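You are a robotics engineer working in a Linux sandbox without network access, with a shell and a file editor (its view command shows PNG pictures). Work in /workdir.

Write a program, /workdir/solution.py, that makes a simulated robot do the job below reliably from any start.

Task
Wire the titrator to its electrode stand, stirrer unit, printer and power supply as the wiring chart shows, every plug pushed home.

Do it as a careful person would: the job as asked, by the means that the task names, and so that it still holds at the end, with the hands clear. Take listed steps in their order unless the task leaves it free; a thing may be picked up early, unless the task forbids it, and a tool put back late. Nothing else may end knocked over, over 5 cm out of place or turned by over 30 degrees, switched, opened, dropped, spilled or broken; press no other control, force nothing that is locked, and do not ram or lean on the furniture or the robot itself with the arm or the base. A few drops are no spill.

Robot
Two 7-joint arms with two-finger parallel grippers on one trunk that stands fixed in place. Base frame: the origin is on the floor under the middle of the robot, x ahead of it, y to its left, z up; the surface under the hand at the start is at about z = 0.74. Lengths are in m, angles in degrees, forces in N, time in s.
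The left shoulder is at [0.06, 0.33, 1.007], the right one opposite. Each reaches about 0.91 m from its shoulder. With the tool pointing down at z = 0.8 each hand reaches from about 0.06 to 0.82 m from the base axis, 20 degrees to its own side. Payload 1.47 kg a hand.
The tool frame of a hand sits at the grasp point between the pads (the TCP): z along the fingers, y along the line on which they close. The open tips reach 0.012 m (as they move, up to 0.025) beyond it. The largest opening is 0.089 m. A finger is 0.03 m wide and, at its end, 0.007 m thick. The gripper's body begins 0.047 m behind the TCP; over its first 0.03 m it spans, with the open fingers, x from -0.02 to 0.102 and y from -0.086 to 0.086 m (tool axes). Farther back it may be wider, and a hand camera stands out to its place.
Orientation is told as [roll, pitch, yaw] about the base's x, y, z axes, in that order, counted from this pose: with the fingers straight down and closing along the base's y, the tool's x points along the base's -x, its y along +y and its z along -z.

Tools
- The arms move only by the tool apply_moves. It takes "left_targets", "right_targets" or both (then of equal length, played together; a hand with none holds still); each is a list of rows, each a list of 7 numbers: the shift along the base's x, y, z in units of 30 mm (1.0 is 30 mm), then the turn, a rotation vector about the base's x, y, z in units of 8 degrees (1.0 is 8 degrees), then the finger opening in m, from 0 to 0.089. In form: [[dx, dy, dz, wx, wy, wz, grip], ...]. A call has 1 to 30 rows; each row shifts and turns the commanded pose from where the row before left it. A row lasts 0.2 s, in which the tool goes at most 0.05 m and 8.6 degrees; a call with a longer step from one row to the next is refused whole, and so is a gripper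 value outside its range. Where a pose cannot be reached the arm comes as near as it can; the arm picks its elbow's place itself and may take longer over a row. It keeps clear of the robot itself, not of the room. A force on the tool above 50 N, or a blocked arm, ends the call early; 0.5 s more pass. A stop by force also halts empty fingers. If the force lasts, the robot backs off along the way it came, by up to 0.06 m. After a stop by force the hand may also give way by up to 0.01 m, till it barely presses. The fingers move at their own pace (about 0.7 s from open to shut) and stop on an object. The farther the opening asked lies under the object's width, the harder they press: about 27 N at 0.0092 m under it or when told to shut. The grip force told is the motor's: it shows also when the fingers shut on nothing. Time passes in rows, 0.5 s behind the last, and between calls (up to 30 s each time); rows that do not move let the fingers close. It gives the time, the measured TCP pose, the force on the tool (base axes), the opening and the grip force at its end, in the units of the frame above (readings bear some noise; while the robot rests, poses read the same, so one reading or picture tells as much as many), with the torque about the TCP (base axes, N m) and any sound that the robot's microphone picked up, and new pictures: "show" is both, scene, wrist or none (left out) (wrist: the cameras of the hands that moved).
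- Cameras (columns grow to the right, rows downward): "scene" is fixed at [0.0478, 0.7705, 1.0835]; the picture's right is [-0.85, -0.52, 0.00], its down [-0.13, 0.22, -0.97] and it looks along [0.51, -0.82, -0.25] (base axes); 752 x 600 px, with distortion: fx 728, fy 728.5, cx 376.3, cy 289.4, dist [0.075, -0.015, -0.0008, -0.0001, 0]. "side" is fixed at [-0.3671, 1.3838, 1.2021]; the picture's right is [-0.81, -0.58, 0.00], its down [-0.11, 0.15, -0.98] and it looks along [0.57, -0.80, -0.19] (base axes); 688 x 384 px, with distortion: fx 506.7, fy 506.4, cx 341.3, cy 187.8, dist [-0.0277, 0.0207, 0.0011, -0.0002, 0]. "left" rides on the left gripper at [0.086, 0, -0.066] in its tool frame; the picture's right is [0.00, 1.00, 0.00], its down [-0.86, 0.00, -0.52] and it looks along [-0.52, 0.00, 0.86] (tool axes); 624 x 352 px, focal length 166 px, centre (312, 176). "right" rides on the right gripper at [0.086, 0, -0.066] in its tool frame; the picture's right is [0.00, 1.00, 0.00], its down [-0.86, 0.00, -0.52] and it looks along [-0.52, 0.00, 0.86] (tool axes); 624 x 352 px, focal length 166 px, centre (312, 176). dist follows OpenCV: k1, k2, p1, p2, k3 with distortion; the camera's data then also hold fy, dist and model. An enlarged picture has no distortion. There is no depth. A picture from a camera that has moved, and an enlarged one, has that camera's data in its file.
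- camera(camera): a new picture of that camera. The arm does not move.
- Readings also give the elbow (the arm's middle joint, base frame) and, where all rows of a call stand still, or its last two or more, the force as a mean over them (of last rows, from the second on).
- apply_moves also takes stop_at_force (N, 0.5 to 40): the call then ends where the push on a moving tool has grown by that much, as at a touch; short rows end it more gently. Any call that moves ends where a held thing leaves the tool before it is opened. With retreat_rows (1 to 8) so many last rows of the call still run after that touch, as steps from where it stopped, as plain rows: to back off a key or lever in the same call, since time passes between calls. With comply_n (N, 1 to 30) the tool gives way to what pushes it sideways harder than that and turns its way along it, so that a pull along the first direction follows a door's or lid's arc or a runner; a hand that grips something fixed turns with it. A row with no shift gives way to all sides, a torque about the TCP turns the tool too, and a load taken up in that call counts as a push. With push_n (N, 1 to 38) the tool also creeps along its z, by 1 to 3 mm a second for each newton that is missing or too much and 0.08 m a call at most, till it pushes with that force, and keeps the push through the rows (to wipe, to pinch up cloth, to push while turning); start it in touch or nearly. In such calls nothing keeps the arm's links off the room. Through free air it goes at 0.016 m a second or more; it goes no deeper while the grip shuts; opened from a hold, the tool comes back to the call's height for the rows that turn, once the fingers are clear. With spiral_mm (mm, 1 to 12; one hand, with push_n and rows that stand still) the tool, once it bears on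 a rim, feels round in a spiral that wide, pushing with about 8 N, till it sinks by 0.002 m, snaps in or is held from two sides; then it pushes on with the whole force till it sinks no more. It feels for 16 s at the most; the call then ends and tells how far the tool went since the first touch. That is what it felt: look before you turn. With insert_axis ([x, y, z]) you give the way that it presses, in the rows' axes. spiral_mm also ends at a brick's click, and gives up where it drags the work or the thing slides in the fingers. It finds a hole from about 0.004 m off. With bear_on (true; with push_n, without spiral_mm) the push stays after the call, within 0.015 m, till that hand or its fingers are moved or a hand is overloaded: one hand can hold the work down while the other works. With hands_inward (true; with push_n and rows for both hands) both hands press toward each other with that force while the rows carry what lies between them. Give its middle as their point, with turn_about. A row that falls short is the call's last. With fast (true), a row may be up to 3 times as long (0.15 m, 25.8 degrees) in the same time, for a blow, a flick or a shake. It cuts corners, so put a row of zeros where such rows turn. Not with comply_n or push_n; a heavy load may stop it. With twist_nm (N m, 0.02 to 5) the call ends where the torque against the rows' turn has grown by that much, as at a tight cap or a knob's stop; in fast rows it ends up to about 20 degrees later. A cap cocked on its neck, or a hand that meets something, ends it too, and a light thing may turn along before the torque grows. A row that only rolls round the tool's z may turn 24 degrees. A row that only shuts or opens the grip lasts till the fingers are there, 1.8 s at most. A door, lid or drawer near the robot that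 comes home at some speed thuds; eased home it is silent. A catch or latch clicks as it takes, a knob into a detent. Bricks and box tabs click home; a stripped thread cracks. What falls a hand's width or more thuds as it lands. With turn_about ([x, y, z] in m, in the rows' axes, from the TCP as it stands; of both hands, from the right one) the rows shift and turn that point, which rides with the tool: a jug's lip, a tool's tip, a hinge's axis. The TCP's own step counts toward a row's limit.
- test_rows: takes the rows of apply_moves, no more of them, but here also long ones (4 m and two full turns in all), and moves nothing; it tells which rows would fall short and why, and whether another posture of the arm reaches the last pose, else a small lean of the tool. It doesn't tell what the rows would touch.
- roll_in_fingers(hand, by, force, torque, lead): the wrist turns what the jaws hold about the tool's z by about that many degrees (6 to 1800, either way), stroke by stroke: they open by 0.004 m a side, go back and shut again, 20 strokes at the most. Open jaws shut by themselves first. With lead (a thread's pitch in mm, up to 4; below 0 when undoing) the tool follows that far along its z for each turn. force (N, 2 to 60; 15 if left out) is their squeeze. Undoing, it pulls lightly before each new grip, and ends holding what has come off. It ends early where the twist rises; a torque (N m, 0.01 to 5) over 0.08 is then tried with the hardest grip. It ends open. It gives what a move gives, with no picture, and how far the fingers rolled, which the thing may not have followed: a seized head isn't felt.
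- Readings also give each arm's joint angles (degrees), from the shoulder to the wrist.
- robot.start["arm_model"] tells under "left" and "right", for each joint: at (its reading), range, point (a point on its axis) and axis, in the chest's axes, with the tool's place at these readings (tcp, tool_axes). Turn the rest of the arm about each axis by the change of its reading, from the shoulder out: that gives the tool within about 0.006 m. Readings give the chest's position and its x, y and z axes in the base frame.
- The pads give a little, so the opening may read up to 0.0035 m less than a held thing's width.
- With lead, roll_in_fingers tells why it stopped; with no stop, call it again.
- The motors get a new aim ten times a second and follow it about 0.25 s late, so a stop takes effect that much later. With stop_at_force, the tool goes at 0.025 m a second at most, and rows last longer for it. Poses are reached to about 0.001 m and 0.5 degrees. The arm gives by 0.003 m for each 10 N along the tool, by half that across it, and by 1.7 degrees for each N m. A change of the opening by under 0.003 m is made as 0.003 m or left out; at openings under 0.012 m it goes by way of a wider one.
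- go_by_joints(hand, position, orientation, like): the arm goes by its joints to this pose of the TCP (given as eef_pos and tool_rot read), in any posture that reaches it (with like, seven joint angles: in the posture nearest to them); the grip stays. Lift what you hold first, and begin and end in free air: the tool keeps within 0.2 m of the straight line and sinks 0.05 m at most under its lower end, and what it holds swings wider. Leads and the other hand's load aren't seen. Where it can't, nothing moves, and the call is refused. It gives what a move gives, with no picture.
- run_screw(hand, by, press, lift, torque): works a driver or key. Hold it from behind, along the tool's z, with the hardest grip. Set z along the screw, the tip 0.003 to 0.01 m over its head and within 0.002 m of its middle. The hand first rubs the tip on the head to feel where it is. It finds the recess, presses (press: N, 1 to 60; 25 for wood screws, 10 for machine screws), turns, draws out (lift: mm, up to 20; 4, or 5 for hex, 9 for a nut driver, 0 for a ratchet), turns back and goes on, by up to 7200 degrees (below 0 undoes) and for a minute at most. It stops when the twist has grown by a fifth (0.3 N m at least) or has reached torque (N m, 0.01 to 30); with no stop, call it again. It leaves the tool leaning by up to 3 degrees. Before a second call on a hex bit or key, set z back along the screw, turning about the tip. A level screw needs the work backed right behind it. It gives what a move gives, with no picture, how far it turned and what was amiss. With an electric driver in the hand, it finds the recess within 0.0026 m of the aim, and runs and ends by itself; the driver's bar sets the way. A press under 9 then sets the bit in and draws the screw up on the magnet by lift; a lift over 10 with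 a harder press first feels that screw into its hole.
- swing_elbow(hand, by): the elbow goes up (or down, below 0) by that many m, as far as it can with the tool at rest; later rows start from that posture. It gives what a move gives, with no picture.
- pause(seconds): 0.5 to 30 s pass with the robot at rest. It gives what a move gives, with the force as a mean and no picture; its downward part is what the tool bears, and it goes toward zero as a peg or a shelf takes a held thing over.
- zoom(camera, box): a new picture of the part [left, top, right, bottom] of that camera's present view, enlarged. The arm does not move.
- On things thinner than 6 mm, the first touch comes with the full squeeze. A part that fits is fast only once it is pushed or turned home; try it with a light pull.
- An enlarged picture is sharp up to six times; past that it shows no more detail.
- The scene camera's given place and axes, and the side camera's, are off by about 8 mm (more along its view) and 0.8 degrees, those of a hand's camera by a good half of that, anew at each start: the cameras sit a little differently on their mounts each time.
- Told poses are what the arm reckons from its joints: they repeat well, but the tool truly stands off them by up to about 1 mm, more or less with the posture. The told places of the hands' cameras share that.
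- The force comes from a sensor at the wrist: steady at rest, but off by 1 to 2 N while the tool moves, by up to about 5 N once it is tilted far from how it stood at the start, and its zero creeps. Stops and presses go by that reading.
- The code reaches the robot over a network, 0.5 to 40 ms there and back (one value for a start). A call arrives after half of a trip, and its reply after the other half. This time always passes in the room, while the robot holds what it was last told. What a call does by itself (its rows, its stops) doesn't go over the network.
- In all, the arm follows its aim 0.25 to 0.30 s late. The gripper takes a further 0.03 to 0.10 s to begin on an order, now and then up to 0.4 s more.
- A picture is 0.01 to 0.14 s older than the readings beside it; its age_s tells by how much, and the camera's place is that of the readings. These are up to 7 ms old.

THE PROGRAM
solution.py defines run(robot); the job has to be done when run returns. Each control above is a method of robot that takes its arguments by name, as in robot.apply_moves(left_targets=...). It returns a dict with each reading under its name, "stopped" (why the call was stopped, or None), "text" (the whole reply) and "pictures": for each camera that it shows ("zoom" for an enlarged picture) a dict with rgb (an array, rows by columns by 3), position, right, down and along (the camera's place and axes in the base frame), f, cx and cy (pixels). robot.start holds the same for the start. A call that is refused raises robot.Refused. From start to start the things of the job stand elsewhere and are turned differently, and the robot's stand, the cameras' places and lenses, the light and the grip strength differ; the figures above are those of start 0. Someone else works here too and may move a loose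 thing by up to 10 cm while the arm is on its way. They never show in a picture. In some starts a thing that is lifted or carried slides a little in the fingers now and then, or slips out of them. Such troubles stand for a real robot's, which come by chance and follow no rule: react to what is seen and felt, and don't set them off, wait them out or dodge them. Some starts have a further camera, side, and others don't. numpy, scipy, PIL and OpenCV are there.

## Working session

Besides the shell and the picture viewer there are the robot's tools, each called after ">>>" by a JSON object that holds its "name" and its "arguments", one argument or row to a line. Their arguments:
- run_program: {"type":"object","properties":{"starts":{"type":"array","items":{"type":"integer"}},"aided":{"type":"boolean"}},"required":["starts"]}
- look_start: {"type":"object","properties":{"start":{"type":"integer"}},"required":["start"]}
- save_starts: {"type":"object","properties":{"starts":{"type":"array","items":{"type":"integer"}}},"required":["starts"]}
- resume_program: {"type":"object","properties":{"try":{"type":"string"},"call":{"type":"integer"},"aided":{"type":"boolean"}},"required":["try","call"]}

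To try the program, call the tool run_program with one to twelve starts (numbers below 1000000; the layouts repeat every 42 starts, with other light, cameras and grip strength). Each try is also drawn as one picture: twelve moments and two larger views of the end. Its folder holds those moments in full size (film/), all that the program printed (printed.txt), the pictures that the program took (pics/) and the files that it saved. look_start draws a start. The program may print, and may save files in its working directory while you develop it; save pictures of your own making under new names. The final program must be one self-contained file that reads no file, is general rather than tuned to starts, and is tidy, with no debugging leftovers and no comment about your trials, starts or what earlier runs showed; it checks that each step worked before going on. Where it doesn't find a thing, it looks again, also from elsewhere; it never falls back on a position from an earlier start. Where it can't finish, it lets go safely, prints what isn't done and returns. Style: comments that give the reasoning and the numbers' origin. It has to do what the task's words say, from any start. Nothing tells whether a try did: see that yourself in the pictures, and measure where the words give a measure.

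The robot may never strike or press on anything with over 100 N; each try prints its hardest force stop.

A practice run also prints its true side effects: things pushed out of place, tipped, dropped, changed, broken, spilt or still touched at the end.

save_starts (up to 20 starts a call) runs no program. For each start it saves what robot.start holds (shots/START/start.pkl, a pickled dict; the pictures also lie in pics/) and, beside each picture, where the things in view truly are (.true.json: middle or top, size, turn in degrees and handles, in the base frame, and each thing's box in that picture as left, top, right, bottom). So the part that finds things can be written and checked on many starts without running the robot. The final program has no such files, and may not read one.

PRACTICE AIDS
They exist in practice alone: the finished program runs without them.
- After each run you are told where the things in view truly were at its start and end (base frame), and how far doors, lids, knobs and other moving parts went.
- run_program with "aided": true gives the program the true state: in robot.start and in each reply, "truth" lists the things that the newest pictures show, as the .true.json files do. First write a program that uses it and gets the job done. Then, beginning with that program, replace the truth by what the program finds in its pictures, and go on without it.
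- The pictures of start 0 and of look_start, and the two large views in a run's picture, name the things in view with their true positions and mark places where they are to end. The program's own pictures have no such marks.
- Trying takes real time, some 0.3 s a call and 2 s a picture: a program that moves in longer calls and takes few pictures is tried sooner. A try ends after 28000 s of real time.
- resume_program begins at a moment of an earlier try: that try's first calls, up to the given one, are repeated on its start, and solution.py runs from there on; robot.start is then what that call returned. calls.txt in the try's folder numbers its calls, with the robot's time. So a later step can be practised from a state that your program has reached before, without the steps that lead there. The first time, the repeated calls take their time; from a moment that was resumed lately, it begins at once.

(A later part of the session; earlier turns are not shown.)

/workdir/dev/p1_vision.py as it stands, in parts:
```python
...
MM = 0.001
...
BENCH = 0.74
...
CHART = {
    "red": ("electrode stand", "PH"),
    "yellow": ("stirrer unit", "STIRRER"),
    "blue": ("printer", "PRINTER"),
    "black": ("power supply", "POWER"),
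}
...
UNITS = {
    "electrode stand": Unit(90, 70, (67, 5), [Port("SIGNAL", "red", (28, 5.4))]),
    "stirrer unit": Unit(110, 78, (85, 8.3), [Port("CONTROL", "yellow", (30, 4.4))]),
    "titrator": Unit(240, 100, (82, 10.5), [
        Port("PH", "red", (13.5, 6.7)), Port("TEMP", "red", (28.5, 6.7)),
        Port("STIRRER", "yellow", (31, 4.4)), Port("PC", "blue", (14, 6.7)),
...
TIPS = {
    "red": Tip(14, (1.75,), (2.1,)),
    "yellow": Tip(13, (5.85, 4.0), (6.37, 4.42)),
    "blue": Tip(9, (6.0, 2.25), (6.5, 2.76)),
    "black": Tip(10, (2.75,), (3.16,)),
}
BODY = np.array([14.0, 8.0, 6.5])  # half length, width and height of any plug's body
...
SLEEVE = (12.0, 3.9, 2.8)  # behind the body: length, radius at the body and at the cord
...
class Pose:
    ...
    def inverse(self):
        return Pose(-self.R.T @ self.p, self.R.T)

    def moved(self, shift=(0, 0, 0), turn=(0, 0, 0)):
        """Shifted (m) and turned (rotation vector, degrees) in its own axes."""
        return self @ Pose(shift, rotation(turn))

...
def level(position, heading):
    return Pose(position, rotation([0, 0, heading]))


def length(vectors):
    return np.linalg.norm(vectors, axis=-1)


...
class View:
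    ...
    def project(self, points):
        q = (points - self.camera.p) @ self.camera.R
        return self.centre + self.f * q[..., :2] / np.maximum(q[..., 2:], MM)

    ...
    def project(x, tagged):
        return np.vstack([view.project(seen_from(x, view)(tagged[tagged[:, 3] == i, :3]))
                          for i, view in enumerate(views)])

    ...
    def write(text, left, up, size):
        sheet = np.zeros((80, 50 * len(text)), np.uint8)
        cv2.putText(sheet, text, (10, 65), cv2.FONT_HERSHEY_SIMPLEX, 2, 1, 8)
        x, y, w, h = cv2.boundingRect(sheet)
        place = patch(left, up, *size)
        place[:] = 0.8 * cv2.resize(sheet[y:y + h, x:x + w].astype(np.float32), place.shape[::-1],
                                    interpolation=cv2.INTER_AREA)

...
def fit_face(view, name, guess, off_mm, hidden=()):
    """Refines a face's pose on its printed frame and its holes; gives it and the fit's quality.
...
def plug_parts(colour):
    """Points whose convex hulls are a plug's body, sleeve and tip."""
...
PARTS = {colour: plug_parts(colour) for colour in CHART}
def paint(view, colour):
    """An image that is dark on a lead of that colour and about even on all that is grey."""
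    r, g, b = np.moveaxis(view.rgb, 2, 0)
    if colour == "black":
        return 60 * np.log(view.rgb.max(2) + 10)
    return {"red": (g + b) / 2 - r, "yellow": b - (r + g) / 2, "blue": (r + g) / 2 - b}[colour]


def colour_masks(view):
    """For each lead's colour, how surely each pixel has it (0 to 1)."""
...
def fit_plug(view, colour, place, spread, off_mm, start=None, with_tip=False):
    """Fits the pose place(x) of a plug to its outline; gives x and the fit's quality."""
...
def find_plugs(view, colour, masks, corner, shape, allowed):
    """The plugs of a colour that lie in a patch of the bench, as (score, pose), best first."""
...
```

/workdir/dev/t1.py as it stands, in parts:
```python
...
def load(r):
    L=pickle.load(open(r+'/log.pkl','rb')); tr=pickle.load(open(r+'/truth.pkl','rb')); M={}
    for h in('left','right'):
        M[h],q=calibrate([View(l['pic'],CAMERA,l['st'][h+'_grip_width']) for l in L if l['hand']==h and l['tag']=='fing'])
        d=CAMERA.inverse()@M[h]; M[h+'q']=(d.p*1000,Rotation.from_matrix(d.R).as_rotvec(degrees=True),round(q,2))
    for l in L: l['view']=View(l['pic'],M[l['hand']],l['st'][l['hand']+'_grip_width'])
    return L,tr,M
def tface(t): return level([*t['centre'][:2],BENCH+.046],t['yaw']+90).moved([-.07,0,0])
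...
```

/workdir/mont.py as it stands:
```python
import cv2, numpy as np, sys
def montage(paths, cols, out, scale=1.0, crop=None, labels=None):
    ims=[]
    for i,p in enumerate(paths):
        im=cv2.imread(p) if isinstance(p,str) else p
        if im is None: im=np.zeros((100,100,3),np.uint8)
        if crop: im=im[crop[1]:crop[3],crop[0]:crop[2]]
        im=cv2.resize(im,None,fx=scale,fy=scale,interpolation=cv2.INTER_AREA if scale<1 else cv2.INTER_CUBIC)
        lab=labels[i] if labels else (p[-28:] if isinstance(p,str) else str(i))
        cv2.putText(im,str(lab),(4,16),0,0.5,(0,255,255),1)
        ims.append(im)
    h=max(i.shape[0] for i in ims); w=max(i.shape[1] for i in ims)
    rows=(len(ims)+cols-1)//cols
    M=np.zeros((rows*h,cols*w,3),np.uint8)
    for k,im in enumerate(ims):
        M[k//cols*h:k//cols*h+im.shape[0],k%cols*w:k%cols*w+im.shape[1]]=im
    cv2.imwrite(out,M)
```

View /workdir/v/m1.png

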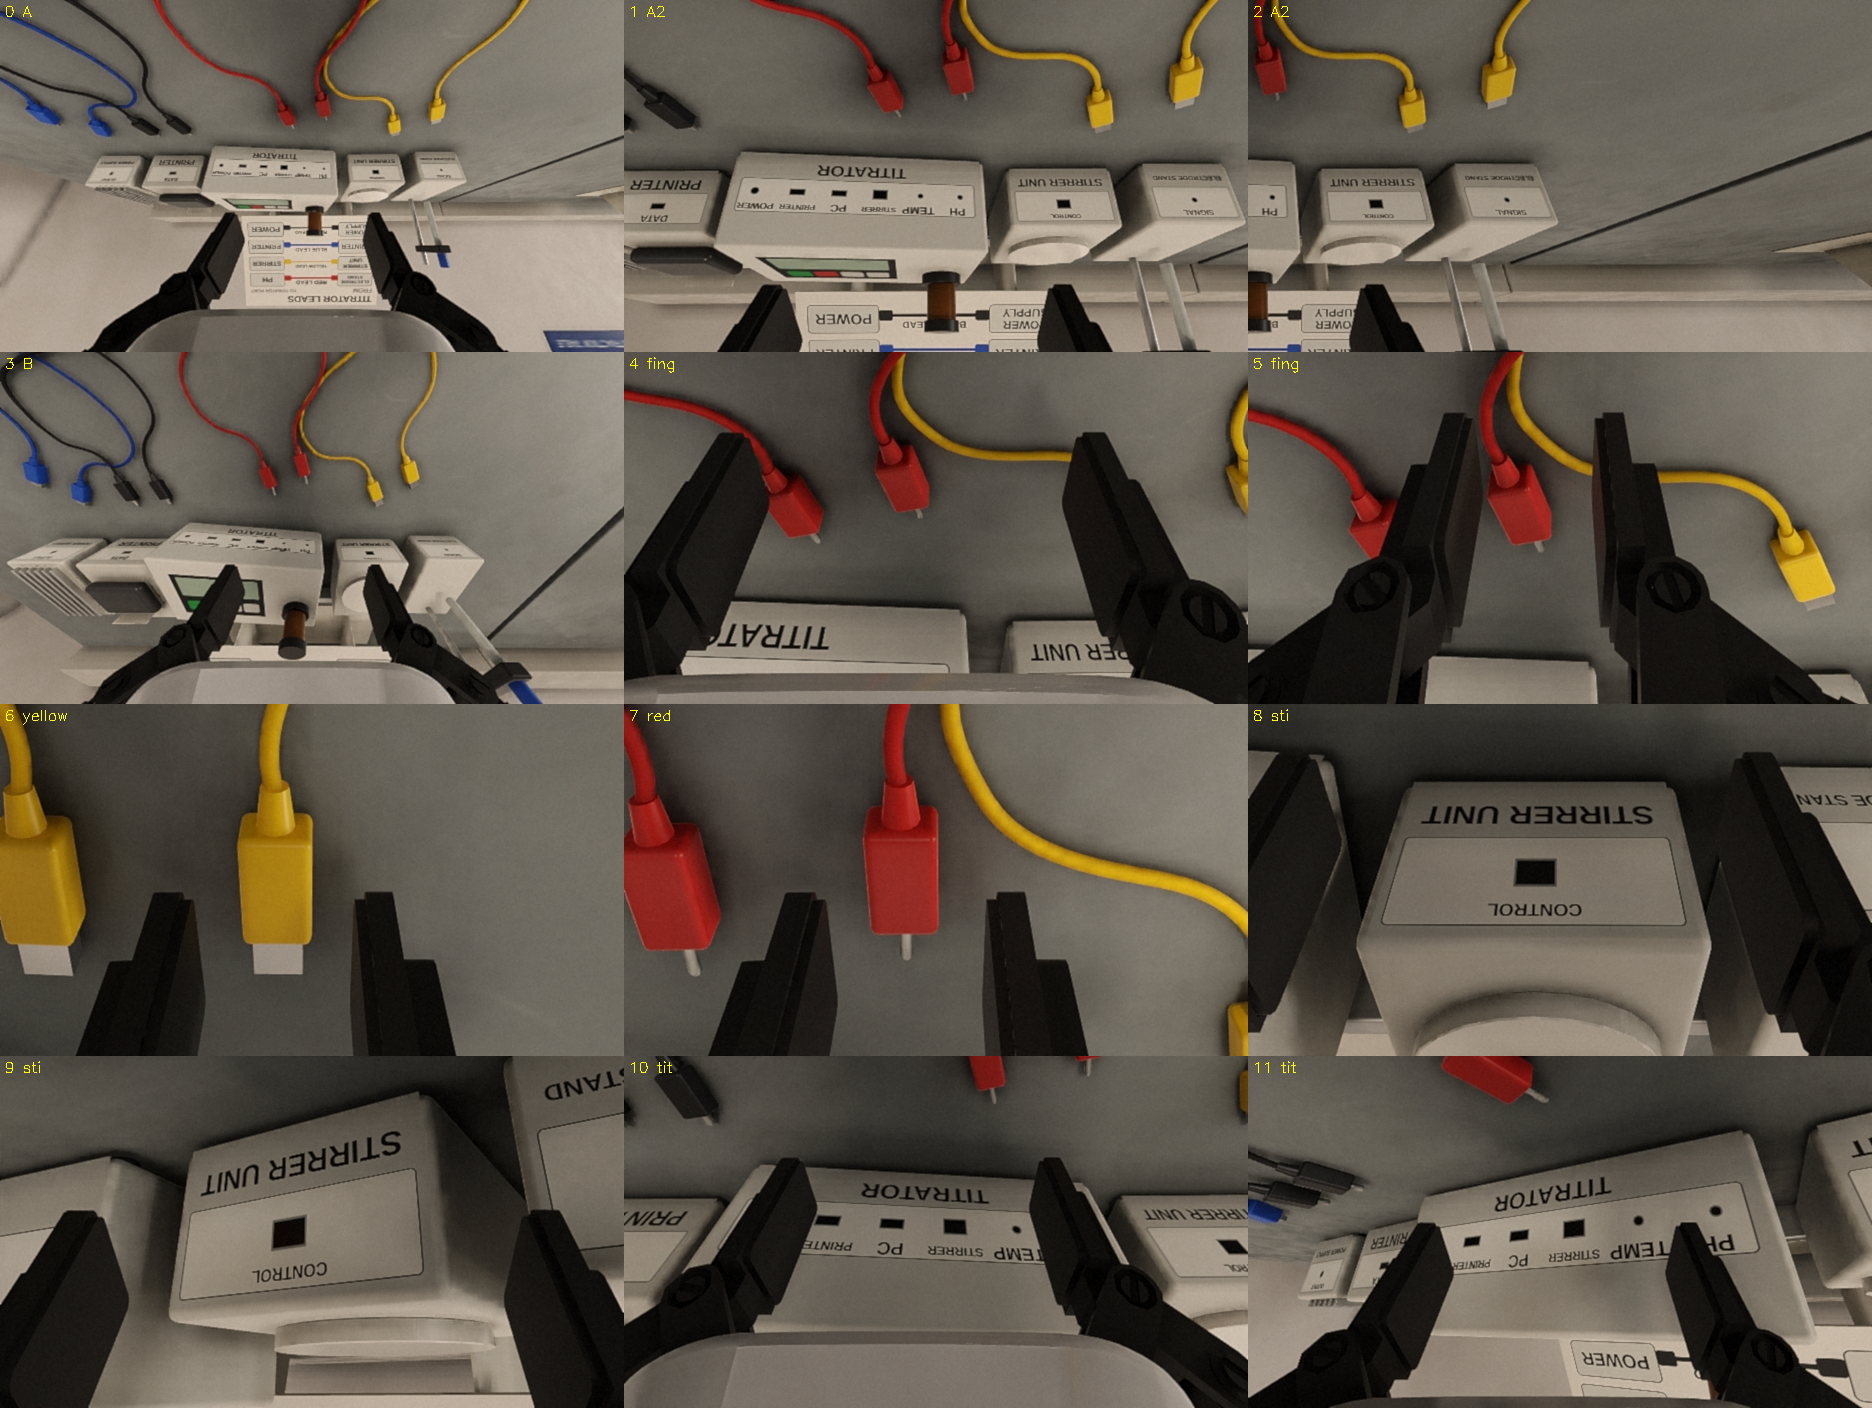

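```bash
cd /workdir && cat > dev/t2.py <<'E'
import sys; sys.path.insert(0,'dev')
from t1 import *
from mont import montage
def tplug(t,c):
    p=level(t['centre'],t['yaw']+90); return level([*p.moved([(SLEEVE[0]-TIPS[c].length)/2*MM,0,0]).p[:2],BENCH+BODY[2]*MM],p.heading)
def draw(v,c,pose,im,col=(0,255,0),s=1):
    for cloud in PARTS[c]:
        h=cv2.convexHull((v.project(pose(cloud))*s+(s-1)/2).astype(np.float32))
        cv2.polylines(im,[(h*16).round().astype(np.int32)],True,col,1,cv2.LINE_AA,4)
if __name__=='__main__':
  ims=[]
  for r in sorted(glob.glob('runs/007*')):
    L,tr,M=load(r); print(r)
    for l in L:
        v=l['view']
        if l['tag'] in('B','A'):
            t0=time.time(); masks=colour_masks(v); im=v.rgb[...,::-1].astype(np.uint8).copy()
            for c in (('red','yellow') if l['hand']=='left' else ('blue','black')):
                xmax=min(tface(tr[n]).p[0] for n in UNITS if n in tr)
                f=find_plugs(v,c,masks,np.array([0.2,v.hand.p[1]-0.3]),(500,600),lambda p:p[0]<xmax)
                out=[]
                for s,p in f:
                    e=min((tplug(t,c).inverse()@p for t in tr[c+' plug']),key=lambda e:length(e.p))
                    out.append('%.2f(%.0f %.0f %.0f)'%(s,e.p[0]*1e3,e.p[1]*1e3,e.heading) if length(e.p)<.02 else '%.2fX'%s)
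                    draw(v,c,p,im)
                print('  ',l['tag'],c,' '.join(out),'%.1fs'%(time.time()-t0))
            if l['tag']=='B': ims.append(im)
  montage(ims,3,'v/m1.png')
E
python3 dev/t2.py
```

```text
runs/007_start0
   A red 0.79(7 -2 -4) 0.78(7 -2 4) 0.35X 0.2s
   A yellow 0.73(4 4 1) 0.72(4 4 1) 0.2s
   B red 0.83(4 1 -4) 0.81(4 -0 4) 0.1s
   B yellow 0.82(2 1 1) 0.82(3 1 1) 0.2s
   A blue 0.73(6 -1 -1) 0.71(6 0 -1) 0.1s
   A black 0.79(5 2 4) 0.73(5 3 -0) 0.30X 0.2s
   B blue 0.83(4 1 -1) 0.80(5 1 -1) 0.1s
   B black 0.78(5 2 4) 0.76(4 2 -0) 0.2s
runs/007_start10
   A red 0.80(4 -0 -4) 0.80(4 1 -2) 0.1s
   A yellow 0.84(4 0 -5) 0.84(2 -1 -2) 0.2s
   B red 0.80(3 0 -2) 0.78(3 -1 -4) 0.1s
   B yellow 0.83(2 -2 -2) 0.79(4 -0 5) 0.2s
   A blue 0.85(7 -0 -2) 0.82(5 -1 -2) 0.1s
   A black 0.84(4 -0 -2) 0.80(5 -1 -2) 0.2s
   B blue 0.83(5 -1 -2) 0.74(4 -0 -2) 0.1s
   B black 0.80(3 -3 -2) 0.72(5 -3 -2) 0.2s
runs/007_start14
   A red 0.84(8 -0 -3) 0.81(9 1 -3) 0.1s
   A yellow 0.79(6 3 -2) 0.75(5 3 -3) 0.2s
   B red 0.84(4 2 -3) 0.83(4 2 -3) 0.1s
   B yellow 0.79(4 1 -2) 0.78(3 1 -3) 0.2s
   A blue 0.79(4 2 3) 0.79(5 2 3) 0.1s
   A black 0.77(5 -2 -4) 0.74(5 -2 -4) 0.2s
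   B blue 0.81(3 2 3) 0.77(2 1 3) 0.1s
   B black 0.76(3 -3 6) 0.76(2 -4 -4) 0.2s
runs/007_start22
   A red 0.90(5 3 -1) 0.69(3 3 179) 0.1s
   A yellow 0.76(4 -1 3) 0.73(5 -0 3) 0.2s
   B red 0.85(2 5 -1) 0.84(2 4 -1) 0.1s
   B yellow 0.74(3 0 3) 0.73(2 -1 3) 0.2s
   A blue 0.59(6 -4 1) 0.1s
   A black 0.76(4 0 3) 0.70(5 0 2) 0.3s
   B blue 0.83(4 -2 1) 0.81(4 -1 1) 0.1s
   B black 0.75(5 -2 2) 0.72(5 -2 3) 0.2s
runs/007_start43
   A red 0.83(9 3 2) 0.82(9 1 -4) 0.37X 0.1s
   A yellow 0.86(4 -0 2) 0.86(7 0 2) 0.2s
   B red 0.85(6 3 2) 0.84(4 3 -4) 0.1s
   B yellow 0.85(5 -1 2) 0.84(4 -1 2) 0.2s
   A blue 0.72(7 4 -5) 0.64(9 5 5) 0.1s
   A black 0.75(5 3 4) 0.65(4 3 4) 0.27X 0.2s
   B blue 0.78(3 2 5) 0.77(4 3 5) 0.1s
   B black 0.75(4 1 4) 0.71(4 -1 4) 0.41X 0.2s
runs/007_start9
   A red 0.78(3 -2 5) 0.78(4 -2 6) 0.1s
   A yellow 0.87(3 -3 -1) 0.80(3 -3 2) 0.2s
   B red 0.71(2 -2 -5) 0.69(1 -3 -4) 0.1s
   B yellow 0.83(2 -4 -1) 0.78(0 -3 2) 0.2s
   A blue 0.68(4 4 3) 0.65(3 2 -7) 0.1s
   A black 0.85(3 -3 1) 0.82(4 -1 4) 0.2s
   B blue 0.73(2 3 3) 0.70(3 2 3) 0.1s
   B black 0.81(3 -4 1) 0.78(3 -4 -6) 0.2s
```

```bash
cd /workdir && cat > dev/t3.py <<'E'
import sys; sys.path.insert(0,'dev')
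from t2 import *
ims=[]
for r in sorted(glob.glob('runs/007*')):
    L,tr,M=load(r); print(r)
    for l in L:
        v=l['view']; c=l['tag']
        if c in CHART:
            T=min((tplug(t,c) for t in tr[c+' plug']),key=lambda p:length(p.p-v.hand.p))
            place=lambda x:T.moved([x[0],x[1],x[2]],[0,0,x[3]])
            x,q=fit_plug(v,c,place,[.005,.005,.001,5],5,with_tip=True)
            print('  ',c,x[:3]*1000,round(x[3],1),round(q,2))
            im=cv2.resize(v.rgb[...,::-1].astype(np.uint8),None,fx=3,fy=3,interpolation=cv2.INTER_CUBIC); draw(v,c,place(x),im,s=3)
            u=(v.project(T.p)*3).astype(int); ims.append(im[max(u[1]-380,0):u[1]+380,u[0]-160:u[0]+160])
montage(ims[:12],6,'v/m1.png')
E
python3 dev/t3.py
```

```text
runs/007_start0
   yellow [ 1.88 -0.13 -2.29] 0.3 0.8
   red [ 2.12  0.1  -1.15] -0.8 0.75
   blue [ 2.76  2.6  -1.26] 0.3 0.83
   black [ 7.07  0.49 -3.82] -0.8 0.79
runs/007_start10
   yellow [ 1.01  0.06 -0.71] 0.5 0.77
   red [ 2.24 -0.82 -0.93] -0.5 0.7
   blue [ 4.08 -0.4  -2.05] 0.2 0.84
   black [ 7.22  0.11 -3.89] 0.3 0.85
runs/007_start14
   yellow [ 3.1  -0.22 -1.94] -0.5 0.82
   red [ 4.32  0.14 -1.06] 0.1 0.74
   blue [ 2.5   0.1  -2.56] -0.4 0.82
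   black [ 5.66  0.56 -3.82] 0.0 0.65
runs/007_start22
   yellow [ 3.61 -0.14 -0.84] 0.4 0.76
   red [ 3.29  0.57 -0.4 ] -0.8 0.77
   blue [ 2.69 -0.68 -2.37] 0.1 0.84
   black [ 5.49 -0.2  -3.94] -0.2 0.7
runs/007_start43
   yellow [ 2.37  1.3  -2.21] 0.7 0.82
   red [ 3.92  0.9  -0.87] -0.5 0.72
   blue [ 4.02  0.46 -1.72] 0.2 0.84
   black [ 5.6   0.28 -3.71] 0.6 0.72
runs/007_start9
   yellow [ 1.88 -1.69 -0.7 ] -0.2 0.78
   red [ 1.   -2.16 -0.31] 0.4 0.74
   blue [ 1.94  0.38 -2.05] -0.1 0.81
   black [ 5.84 -0.02 -4.44] 0.6 0.61
```

View /workdir/v/m1.png

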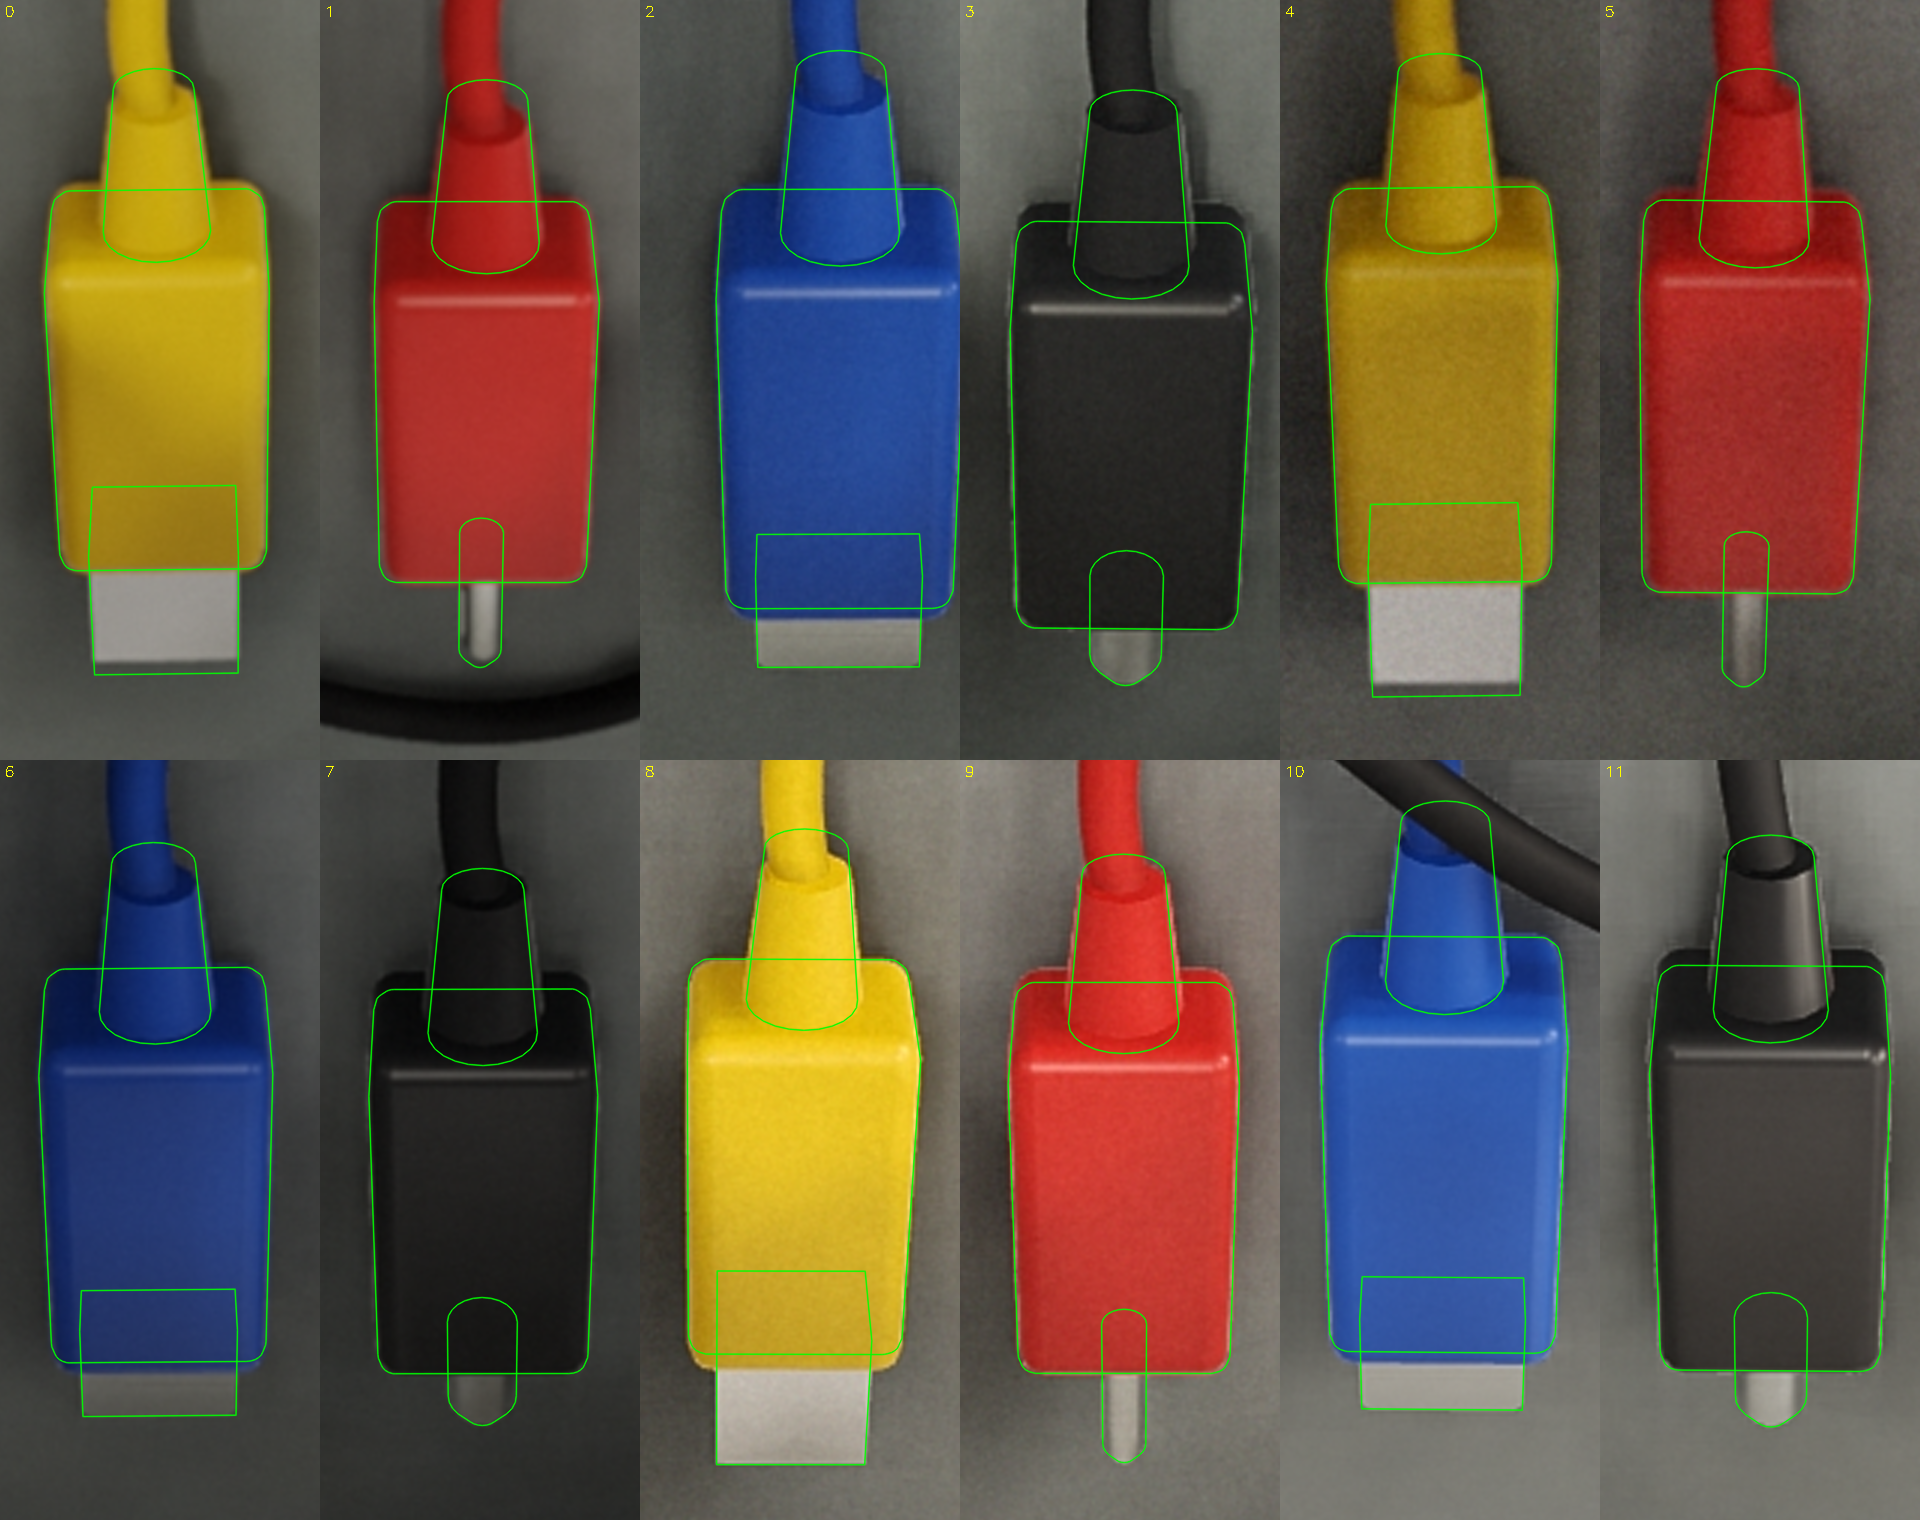

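```bash
cd /workdir && cat > dev/t4.py <<'E'
import sys; sys.path.insert(0,'dev')
from t2 import *
import p1_vision as V
data=[]
for r in sorted(glob.glob('runs/007*')):
    L,tr,M=load(r)
    for l in L:
        if l['tag'] in CHART: data.append((l['view'],l['tag'],tr))
def ev(bl,bw,bh,rr,sl,s0,s1,show=False):
    V.BODY[:]=[bl,bw,bh]; V.BODY_ROUNDING=rr; V.SLEEVE=(sl,s0,s1)
    for c in CHART: V.PARTS[c]=V.plug_parts(c)
    qs=[];xs=[]
    for v,c,tr in data:
        T=min((level([*level(t['centre'],t['yaw']+90).moved([(sl-TIPS[c].length)/2*MM,0,0]).p[:2],BENCH+.0065],t['yaw']+90) for t in tr[c+' plug']),key=lambda p:length(p.p-v.hand.p))
        place=lambda x:T.moved([x[0],x[1],x[2]],[0,0,x[3]])
        x,q=fit_plug(v,c,place,[.005,.005,.001,5],4)
        qs.append(q); xs.append(x[:3]*1e3)
        if show: print(c,x[:3]*1e3,round(q,2))
    return np.mean(qs),np.mean(xs,0),np.std(xs,0)
for p in [(14,8,6.5,1.5,12,3.9,2.8),(15,8,6.5,1.5,10,4.4,3),(15,8,6.5,2,10,4.4,3),(15,8,6.5,1.2,10,4.4,3),(15,8,6.5,1.5,10,4.2,3),(15,8,6.5,1.5,10,4.2,2.8),(15,8,6.5,1.5,10,4.0,2.8),(15,8,6.5,1.5,10,4.55,2.8),(15,8,6.5,1.5,10,4.2,2.6),(14.75,8,6.5,1.5,10,4.2,2.8),(15.25,8,6.5,1.5,10,4.2,2.8)]:
    print(p,*ev(*p))
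ev(15,8,6.5,1.5,10,4.2,2.8,True)
E
python3 dev/t4.py
```

```text
(14, 8, 6.5, 1.5, 12, 3.9, 2.8) 0.8046475947792849 [ 3.8   0.07 -1.91] [1.65 0.9  1.24]
(15, 8, 6.5, 1.5, 10, 4.4, 3) 0.9000164896115922 [ 5.24  0.07 -3.32] [1.8  0.91 1.4 ]
(15, 8, 6.5, 2, 10, 4.4, 3) 0.953069175482701 [ 4.93  0.07 -2.67] [1.45 0.92 1.12]
(15, 8, 6.5, 1.2, 10, 4.4, 3) 0.8695943522239543 [ 5.34  0.07 -3.62] [1.94 0.91 1.56]
(15, 8, 6.5, 1.5, 10, 4.2, 3) 0.9050301353087047 [ 5.14  0.07 -3.23] [1.83 0.91 1.44]
(15, 8, 6.5, 1.5, 10, 4.2, 2.8) 0.9050213893748117 [ 4.94  0.07 -3.04] [1.88 0.91 1.49]
(15, 8, 6.5, 1.5, 10, 4.0, 2.8) 0.8863146806569703 [ 4.94  0.07 -3.04] [1.87 0.91 1.46]
(15, 8, 6.5, 1.5, 10, 4.55, 2.8) 0.9034216235488209 [ 5.11  0.07 -3.19] [1.83 0.91 1.45]
(15, 8, 6.5, 1.5, 10, 4.2, 2.6) 0.8512808101592597 [ 4.91  0.07 -3.  ] [1.87 0.91 1.47]
(14.75, 8, 6.5, 1.5, 10, 4.2, 2.8) 0.9194628298899549 [ 5.02  0.08 -2.86] [1.57 0.91 1.2 ]
(15.25, 8, 6.5, 1.5, 10, 4.2, 2.8) 0.8886806967997685 [ 4.91  0.07 -3.24] [2.1  0.91 1.73]
yellow [ 2.97 -0.13 -3.38] 0.88
red [ 3.37  0.2  -2.35] 0.84
blue [ 4.44  2.62 -1.96] 0.88
black [ 8.49  0.53 -5.24] 0.98
yellow [ 2.23  0.06 -2.03] 0.9
red [ 3.3  -0.76 -2.07] 0.89
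blue [ 5.69 -0.39 -2.57] 0.88
black [ 8.66  0.1  -5.28] 0.98
yellow [ 4.59 -0.23 -1.98] 0.88
red [ 5.31  0.14 -2.07] 0.89
blue [ 4.26  0.1  -3.27] 0.88
black [ 7.38  0.5  -5.53] 0.96
yellow [ 4.49 -0.14 -1.74] 0.9
red [ 4.43  0.62 -1.52] 0.87
blue [ 4.58 -0.67 -3.03] 0.87
black [ 6.99 -0.15 -5.45] 0.99
yellow [ 3.71  1.3  -2.25] 0.88
red [ 5.03  0.94 -1.95] 0.88
blue [ 5.88  0.45 -2.61] 0.91
black [ 7.3   0.29 -5.39] 0.99
yellow [ 2.92 -1.7  -1.74] 0.89
red [ 1.95 -2.21 -1.17] 0.88
blue [ 3.24  0.38 -2.37] 0.87
black [ 7.41 -0.06 -5.96] 0.95
```

```bash
cd /workdir && python3 - <<'E'
import re
s=open('dev/p1_vision.py').read()
s=s.replace('''        return 60 * np.log(view.rgb.max(2) + 10)
''','''        return view.rgb.max(2)
''')
open('dev/p1_vision.py','w').write(s)
s=open('dev/t4.py').read()
s=s[:s.index('for p in [')]
s+='''
for p in [(15,8,6.5,2,10,4.3,2.9),(15,8,6.5,2.5,10,4.3,2.9),(15,7.9,6.5,2,10,4.3,2.9),(15,7.8,6.5,2,10,4.3,2.9),(14.9,7.9,6.4,2,10,4.2,2.8),(14.9,7.85,6.4,1.8,10,4.2,2.8),(14.8,7.8,6.3,1.8,10,4.1,2.8),(14.8,7.8,6.3,1.5,10,4.1,2.8)]:
    print(p,*ev(*p))
ev(14.9,7.85,6.4,1.8,10,4.2,2.8,True)
'''
s=s.replace('[.005,.005,.001,5]','[.005,.005,.003,5]')
open('dev/t4.py','w').write(s)
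E
python3 dev/t4.py
```

```text
(15, 8, 6.5, 2, 10, 4.3, 2.9) 0.9615643239987032 [ 5.14  0.07 -2.9 ] [1.7  0.92 1.41]
(15, 8, 6.5, 2.5, 10, 4.3, 2.9) 0.9664228122751997 [ 4.56  0.07 -1.96] [2.01 0.91 1.74]
(15, 7.9, 6.5, 2, 10, 4.3, 2.9) 0.9321208868389069 [ 4.06  0.08 -1.75] [1.67 0.89 1.35]
(15, 7.8, 6.5, 2, 10, 4.3, 2.9) 0.8897614643826038 [ 2.86  0.08 -0.51] [1.89 0.87 1.59]
(14.9, 7.9, 6.4, 2, 10, 4.2, 2.8) 0.9555159081128682 [ 3.91  0.08 -1.41] [1.67 0.89 1.38]
(14.9, 7.85, 6.4, 1.8, 10, 4.2, 2.8) 0.9270199111344346 [ 3.44  0.08 -1.06] [1.79 0.88 1.47]
(14.8, 7.8, 6.3, 1.8, 10, 4.1, 2.8) 0.9323072188062692 [ 2.87  0.08 -0.27] [1.74 0.87 1.43]
(14.8, 7.8, 6.3, 1.5, 10, 4.1, 2.8) 0.9178476775800851 [ 3.02  0.08 -0.63] [1.91 0.87 1.61]
yellow [ 1.7  -0.11 -1.65] 0.9
red [ 2.    0.17 -0.53] 0.9
blue [2.91 2.59 0.04] 0.92
black [ 6.87  0.53 -3.19] 1.0
yellow [0.86 0.04 0.01] 0.89
red [ 1.93 -0.79 -0.05] 0.92
blue [ 4.26 -0.39 -0.73] 0.92
black [ 6.86  0.07 -3.12] 1.0
yellow [ 3.06 -0.31  0.08] 0.91
red [ 3.93  0.14 -0.15] 0.92
blue [ 2.9   0.11 -1.47] 0.9
black [ 5.79  0.52 -3.51] 0.99
yellow [ 2.96 -0.13  0.33] 0.91
red [3.04 0.61 0.39] 0.89
blue [ 3.05 -0.65 -1.06] 0.92
black [ 5.33 -0.12 -3.35] 0.99
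yellow [ 2.16  1.24 -0.25] 0.9
red [3.38 0.87 0.13] 0.92
blue [ 4.33  0.46 -0.65] 0.93
black [ 5.7   0.29 -3.38] 0.98
yellow [ 1.43 -1.59  0.25] 0.88
red [ 0.54 -2.1   0.74] 0.88
blue [ 1.75  0.43 -0.5 ] 0.9
black [ 5.76 -0.02 -3.95] 0.97
```

```bash
cd /workdir && cat > dev/t5.py <<'E'
exec(open('dev/t4.py').read().split('for p in [')[0])
import p1_vision as V
def mk(g):
    def paint(view,colour):
        rgb=(view.rgb/128)**g*128/g**0.3
        r,gg,b=np.moveaxis(rgb,2,0)
        if colour=='black': return rgb.max(2)*2
        return {"red": (gg + b) / 2 - r, "yellow": b - (r + gg) / 2, "blue": (r + gg) / 2 - b}[colour]
    return paint
alld=list(data)
for g in (1,2.2):
    V.paint=mk(g)
    for c in CHART:
        data[:]=[d for d in alld if d[1]==c]
        print(g,c,*ev(15,8,6.5,2,10,4.3,2.9))
v,c,tr=[d for d in alld if d[1]=='black'][0]
T=min((tplug(t,c) for t in tr[c+' plug']),key=lambda p:length(p.p-v.hand.p)); u=v.project(T.p).astype(int)
for v,c,tr in alld[:4]+alld[8:12]:
    T=min((tplug(t,c) for t in tr[c+' plug']),key=lambda p:length(p.p-v.hand.p)); u=v.project(T.p).astype(int)
    row=v.rgb[u[1]-3:u[1]+4,u[0]-50:u[0]+50].mean(0); k=np.abs(np.diff(row[:50],axis=0)).sum(1).argmax()
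    print(c); print(row[max(k-6,0):k+8].T.round().astype(int))
E
python3 dev/t5.py
```

```text
1 red 0.9615433673469388 [ 4.19 -0.18 -1.81] [0.97 1.06 0.43]
1 yellow 0.9767576717243182 [ 3.9  -0.15 -2.23] [0.74 0.89 0.73]
1 blue 0.9953271028037384 [ 4.78  0.41 -2.4 ] [0.81 1.07 0.4 ]
1 black 0.914247277097164 [ 7.68  0.2  -5.13] [0.63 0.27 0.45]
2.2 red 0.9553651649338981 [ 3.7  -0.2  -1.23] [0.87 1.06 0.54]
2.2 yellow 1.0 [ 3.77 -0.16 -1.86] [0.52 0.89 0.79]
2.2 blue 0.9968847352024922 [ 4.48  0.39 -1.95] [0.75 1.06 0.43]
2.2 black 0.9195562381118528 [ 7.51  0.2  -4.91] [0.65 0.27 0.35]
yellow
[[ 60  58  57  56  55  57  75 105 125 132 135 139 145 151]
 [ 59  58  56  55  54  54  64  86  99 101 101 105 110 116]
 [ 53  52  50  49  47  42  44  50  44  29  18  13  13  15]]
red
[[ 65  64  64  66  78 102 124 135 144 151 157 162 166 169]
 [ 63  62  61  59  58  58  51  39  32  31  33  37  40  43]
 [ 58  57  56  54  53  53  46  33  26  25  28  31  35  38]]
blue
[[ 55  52  48  47  47  42  47  56  35  27  26  25  26  28]
 [ 56  53  50  48  48  45  55  71  58  54  56  57  59  61]
 [ 53  50  47  46  46  50  76 114 118 122 129 132 135 138]]
black
[[44 44 44 42 40 37 50 90 52 33 33 34 35 37]
 [44 44 44 42 41 38 51 91 53 34 33 34 34 37]
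 [40 40 40 38 37 34 46 85 47 30 31 31 33 34]]
yellow
[[ 50  50  49  50  51  47  78 203 193 194 201 206 210 215]
 [ 47  46  46  45  45  39  63 178 159 156 163 168 173 177]
 [ 38  39  39  38  37  24  28 110  55  27  20  19  19  20]]
red
[[ 64  64  62  60  61  68 113 177 176 183 189 195 199 203]
 [ 60  60  57  55  53  46  59  81  49  42  41  42  42  45]
 [ 53  53  51  50  48  39  52  74  42  34  35  36  36  37]]
blue
[[ 91  91  92  86  86  83  78 102  54  41  39  38  39  40]
 [ 91  91  91  86  85  83  83 117  79  74  76  77  79  81]
 [ 87  88  89  83  83  86 101 159 145 152 158 161 164 166]]
black
[[80 74 73 72 72 79 68 40 35 37 40 43 49 57]
 [78 72 71 71 71 77 66 38 33 35 38 40 46 54]
 [73 67 66 66 66 72 61 35 31 33 36 38 44 51]]
```

```bash
cd /workdir && cat > dev/t6.py <<'E'
import sys; sys.path.insert(0,'dev')
from t2 import *
E=[]
for r in sorted(glob.glob('runs/007*')):
    L,tr,M=load(r); print(r,M['leftq'],M['rightq'])
    for i,l in enumerate(L):
        v=l['view']
        if l['tag'] in FULL:
            n=FULL[l['tag']]; T=tface(tr[n]); p,q=fit_face(v,n,T,3.5); e=T.inverse()@p; E.append([i%2,*(e.p*1000),*Rotation.from_matrix(e.R).as_rotvec(degrees=True)])
E=np.array(E)
for k in (0,1): print(E[E[:,0]==k].mean(0),E[E[:,0]==k].std(0))
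L=pickle.load(open('runs/007_start9/log.pkl','rb'))
for i in (6,7): print(L[i]['truth'],L[i]['st']['left_eef_pos'])
E
python3 dev/t6.py; cat runs/006_start0/printed.txt | cut -c1-260
```

```text
runs/007_start0 (array([ 0.41, -1.81, -2.88]), array([ 0.39, -0.18,  0.64]), np.float64(0.94)) (array([ 0.66,  4.42, 10.87]), array([-0.39, -0.1 ,  0.09]), np.float64(0.93))
runs/007_start10 (array([-1.86,  8.44, -0.26]), array([-0.03,  0.27,  0.19]), np.float64(0.91)) (array([-1.59, -0.06,  3.81]), array([-0.16, -0.11,  0.29]), np.float64(0.93))
runs/007_start14 (array([-2.71,  3.72,  2.  ]), array([-0.04,  0.01,  0.18]), np.float64(0.95)) (array([ 1.51,  2.62, 10.33]), array([-0.18, -0.56, -0.18]), np.float64(0.92))
runs/007_start22 (array([0.67, 3.31, 5.62]), array([-0.34,  0.07, -0.53]), np.float64(0.95)) (array([1.54, 2.96, 5.88]), array([0.04, 0.22, 0.14]), np.float64(0.96))
runs/007_start43 (array([-2.89,  0.06,  5.56]), array([-0.19, -0.19, -0.39]), np.float64(0.95)) (array([ 0.41,  0.77, -4.61]), array([-0.09, -0.34,  0.91]), np.float64(0.89))
runs/007_start9 (array([ 6.47,  0.05, -4.29]), array([-0.02, -0.17,  0.12]), np.float64(0.91)) (array([ 4.15, -0.58, 10.44]), array([ 0.26,  0.13, -0.33]), np.float64(0.88))
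[ 0.   -0.08 -0.23 -0.4  -0.01  0.03  0.01] [0.   1.23 0.96 0.78 0.05 0.19 0.23]
[ 1.    0.16 -0.53  0.38 -0.04 -0.05 -0.08] [0.   0.92 1.1  0.56 0.09 0.08 0.4 ]
[{'name': 'red lead', 'centre': [0.34, 0.138, 0.743], 'corners': [[0.28, 0.193, 0.742], [0.33, 0.053, 0.742], [0.43, 0.135, 0.746], [0.411, 0.187, 0.748]], 'top_z': 0.748}, {'name': 'red plug', 'centre': [0.436, 0.194, 0.747], 'size': [0.016, 0.013, 0.054], 'yaw': -76.0, 'tilt': 88, 'foot_top_z': [0.74, 0.754]}, {'name': 'red plug', 'centre': [0.454, 0.141, 0.746], 'size': [0.016, 0.013, 0.054], 'yaw': -75.0, 'tilt': 90, 'foot_top_z': [0.74, 0.753]}, {'name': 'yellow lead', 'centre': [0.366, 0.276, 0.742], 'corners': [[0.298, 0.318, 0.742], [0.371, 0.194, 0.742], [0.452, 0.296, 0.746], [0.423, 0.342, 0.746]], 'top_z': 0.746}, {'name': 'yellow plug', 'centre': [0.444, 0.355, 0.746], 'size': [0.016, 0.013, 0.053], 'yaw': -59.0, 'tilt': 90, 'foot_top_z': [0.74, 0.753]}, {'name': 'yellow plug', 'centre': [0.474, 0.308, 0.746], 'size': [0.016, 0.013, 0.053], 'yaw': -62.0, 'tilt': 90, 'foot_top_z': [0.74, 0.753]}, {'name': 'blue lead', 'centre': [0.373, -0.127, 0.742], 'corners': [[0.301, -0.166, 0.742], [0.427, -0.197, 0.746], [0.457, -0.15, 0.746], [0.388, -0.047, 0.742]], 'top_z': 0.746}, {'name': 'blue plug', 'centre': [0.476, -0.163, 0.746], 'size': [0.016, 0.013, 0.049], 'yaw': -123.0, 'tilt': 90, 'foot_top_z': [0.74, 0.753]}, {'name': 'blue plug', 'centre': [0.446, -0.209, 0.746], 'size': [0.016, 0.013, 0.049], 'yaw': -123.0, 'tilt': 90, 'foot_top_z': [0.74, 0.753]}, {'name': 'black lead', 'centre': [0.368, -0.082, 0.744], 'corners': [[0.324, -0.02, 0.742], [0.336, -0.16, 0.744], [0.404, -0.145, 0.742], [0.449, -0.036, 0.746]], 'top_z': 0.748}, {'name': 'black plug', 'centre': [0.471, -0.032, 0.746], 'size': [0.016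, 0.013, 0.05], 'yaw': -81.0, 'tilt': 90, 'foot_top_z': [0.74, 0.753]}, {'name': 'black plug', 'centre': [0.474, -0.087, 0.747], 'size': [0.016, 0.013, 0.05], 'yaw': -84.0, 'tilt': 88, 'foot_top_z': [0.74, 0.754]}, {'name': 'stirrer unit', 'centre': [0.638, 0.305, 0.779], 'size': [0.11, 0.14, 0.078], 'yaw': -90.0, 'tilt': 0, 'foot_top_z': [0.74, 0.818]}, {'name': 'electrode stand', 'centre': [0.63, 0.429, 0.85], 'size': [0.09, 0.14, 0.22], 'yaw': -91.0, 'tilt': 0, 'foot_top_z': [0.74, 0.96]}, {'name': 'titrator', 'centre': [0.613, 0.099, 0.821], 'size': [0.24, 0.14, 0.162], 'yaw': -95.0, 'tilt': 0, 'foot_top_z': [0.74, 0.902]}, {'name': 'power supply', 'centre': [0.638, -0.23, 0.779], 'size': [0.09, 0.14, 0.078], 'yaw': -90.0, 'tilt': 0, 'foot_top_z': [0.74, 0.818]}] [0.4405, 0.3521, 0.795]
[{'name': 'red lead', 'centre': [0.34, 0.138, 0.743], 'corners': [[0.28, 0.193, 0.742], [0.33, 0.053, 0.742], [0.43, 0.135, 0.746], [0.411, 0.187, 0.748]], 'top_z': 0.748}, {'name': 'red plug', 'centre': [0.436, 0.194, 0.747], 'size': [0.016, 0.013, 0.054], 'yaw': -76.0, 'tilt': 88, 'foot_top_z': [0.74, 0.754]}, {'name': 'red plug', 'centre': [0.454, 0.141, 0.746], 'size': [0.016, 0.013, 0.054], 'yaw': -75.0, 'tilt': 90, 'foot_top_z': [0.74, 0.753]}, {'name': 'yellow lead', 'centre': [0.366, 0.276, 0.742], 'corners': [[0.298, 0.318, 0.742], [0.371, 0.194, 0.742], [0.452, 0.296, 0.746], [0.423, 0.342, 0.746]], 'top_z': 0.746}, {'name': 'yellow plug', 'centre': [0.444, 0.355, 0.746], 'size': [0.016, 0.013, 0.053], 'yaw': -59.0, 'tilt': 90, 'foot_top_z': [0.74, 0.753]}, {'name': 'yellow plug', 'centre': [0.474, 0.308, 0.746], 'size': [0.016, 0.013, 0.053], 'yaw': -62.0, 'tilt': 90, 'foot_top_z': [0.74, 0.753]}, {'name': 'blue lead', 'centre': [0.373, -0.127, 0.742], 'corners': [[0.301, -0.166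, 0.742], [0.427, -0.197, 0.746], [0.457, -0.15, 0.746], [0.388, -0.047, 0.742]], 'top_z': 0.746}, {'name': 'blue plug', 'centre': [0.476, -0.163, 0.746], 'size': [0.016, 0.013, 0.049], 'yaw': -123.0, 'tilt': 90, 'foot_top_z': [0.74, 0.753]}, {'name': 'blue plug', 'centre': [0.446, -0.209, 0.746], 'size': [0.016, 0.013, 0.049], 'yaw': -123.0, 'tilt': 90, 'foot_top_z': [0.74, 0.753]}, {'name': 'black lead', 'centre': [0.368, -0.082, 0.744], 'corners': [[0.324, -0.02, 0.742], [0.336, -0.16, 0.744], [0.404, -0.145, 0.742], [0.449, -0.036, 0.746]], 'top_z': 0.748}, {'name': 'black plug', 'centre': [0.471, -0.032, 0.746], 'size': [0.016, 0.013, 0.05], 'yaw': -81.0, 'tilt': 90, 'foot_top_z': [0.74, 0.753]}, {'name': 'black plug', 'centre': [0.474, -0.087, 0.747], 'size': [0.016, 0.013, 0.05], 'yaw': -84.0, 'tilt': 88, 'foot_top_z': [0.74, 0.754]}, {'name': 'titrator', 'centre': [0.613, 0.099, 0.821], 'size': [0.24, 0.14, 0.162], 'yaw': -95.0, 'tilt': 0, 'foot_top_z': [0.74, 0.902]}, {'name': 'stirrer unit', 'centre': [0.638, 0.305, 0.779], 'size': [0.11, 0.14, 0.078], 'yaw': -90.0, 'tilt': 0, 'foot_top_z': [0.74, 0.818]}, {'name': 'electrode stand', 'centre': [0.63, 0.429, 0.85], 'size': [0.09, 0.14, 0.22], 'yaw': -91.0, 'tilt': 0, 'foot_top_z': [0.74, 0.96]}, {'name': 'printer', 'centre': [0.638, -0.105, 0.787], 'size': [0.11, 0.14, 0.095], 'yaw': -90.0, 'tilt': 0, 'foot_top_z': [0.74, 0.835]}] [0.4305, 0.193, 0.7972]
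1  left [0.3997, 0.4495, 1.0506] [0.0, 0.2, 0.0] F [0.4, -0.2, 0.0] T [0.03, 0.06, -0.01] w 0.0888 0.2 None []
2  right [0.5581, -0.2359, 0.7957] [0.0, 0.2, 1.2] F [0.2, 0.1, 0.2] T [0.0, 0.03, 0.0] w 0.0314 0.0 None []
4  right [0.5577, -0.2361, 0.7955] [0.0, 0.0, 1.1] F [0.0, -0.1, 0.3] T [0.02, -0.01, 0.0] w 0.0314 0.0 None []
6  right [0.5587, -0.2359, 0.7667] [0.0, 0.0, 1.1] F [-0.1, 0.1, 0.2] T [-0.01, -0.02, 0.01] w 0.0314 0.0 None []
8  right [0.5584, -0.2358, 0.7662] [0.0, 0.0, 1.1] F [-0.2, 0.0, 0.1] T [0.0, -0.02, 0.01] w 0.0159 26.9 None []
10  right [0.5588, -0.2359, 0.8083] [0.0, 0.0, 1.1] F [0.1, 0.1, -0.1] T [0.0, 0.01, 0.0] w 0.0159 27.2 None []
12  right [0.6221, -0.197, 0.8074] [0.2, -0.2, -6.1] F [-0.2, -0.2, 0.0] T [0.02, -0.05, 0.01] w 0.0159 27.4 None []
13  right [0.6217, -0.1967, 0.8069] [-0.1, 0.2, -6.1] F [-0.5, 0.0, -0.2] T [0.0, -0.08, 0.0] w 0.0159 26.8 None []
16 touch right [0.6286, -0.1975, 0.8073] [-0.1, 0.2, -6.0] F [-0.7, -0.2, -0.1] T [0.03, 0.02, 0.0] w 0.0159 27.4 stopped in row 11 (right hand): the force on the tool changed by as much as was asked; the commanded pose now lies on the row's line, as far along
18 spiral right [0.6486, -0.2059, 0.8069] [-0.5, 6.6, -5.6] F [-2.7, -0.6, 0.8] T [-0.03, -0.04, 0.05] w 0.0159 26.9 stopped in row 10 (right hand): it sank and bears again, or is held from two sides; the commanded pose is now the measured one ['the right tool
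21  right [0.6489, -0.2048, 0.8073] [-0.5, 6.6, -5.6] F [-0.4, 0.2, 0.0] T [-0.02, -0.06, -0.01] w 0.0281 0.0 None []
22  right [0.649, -0.2052, 0.8469] [-0.5, 6.6, -5.7] F [-0.2, 0.1, -0.2] T [0.0, -0.03, -0.01] w 0.0281 0.0 None []
```

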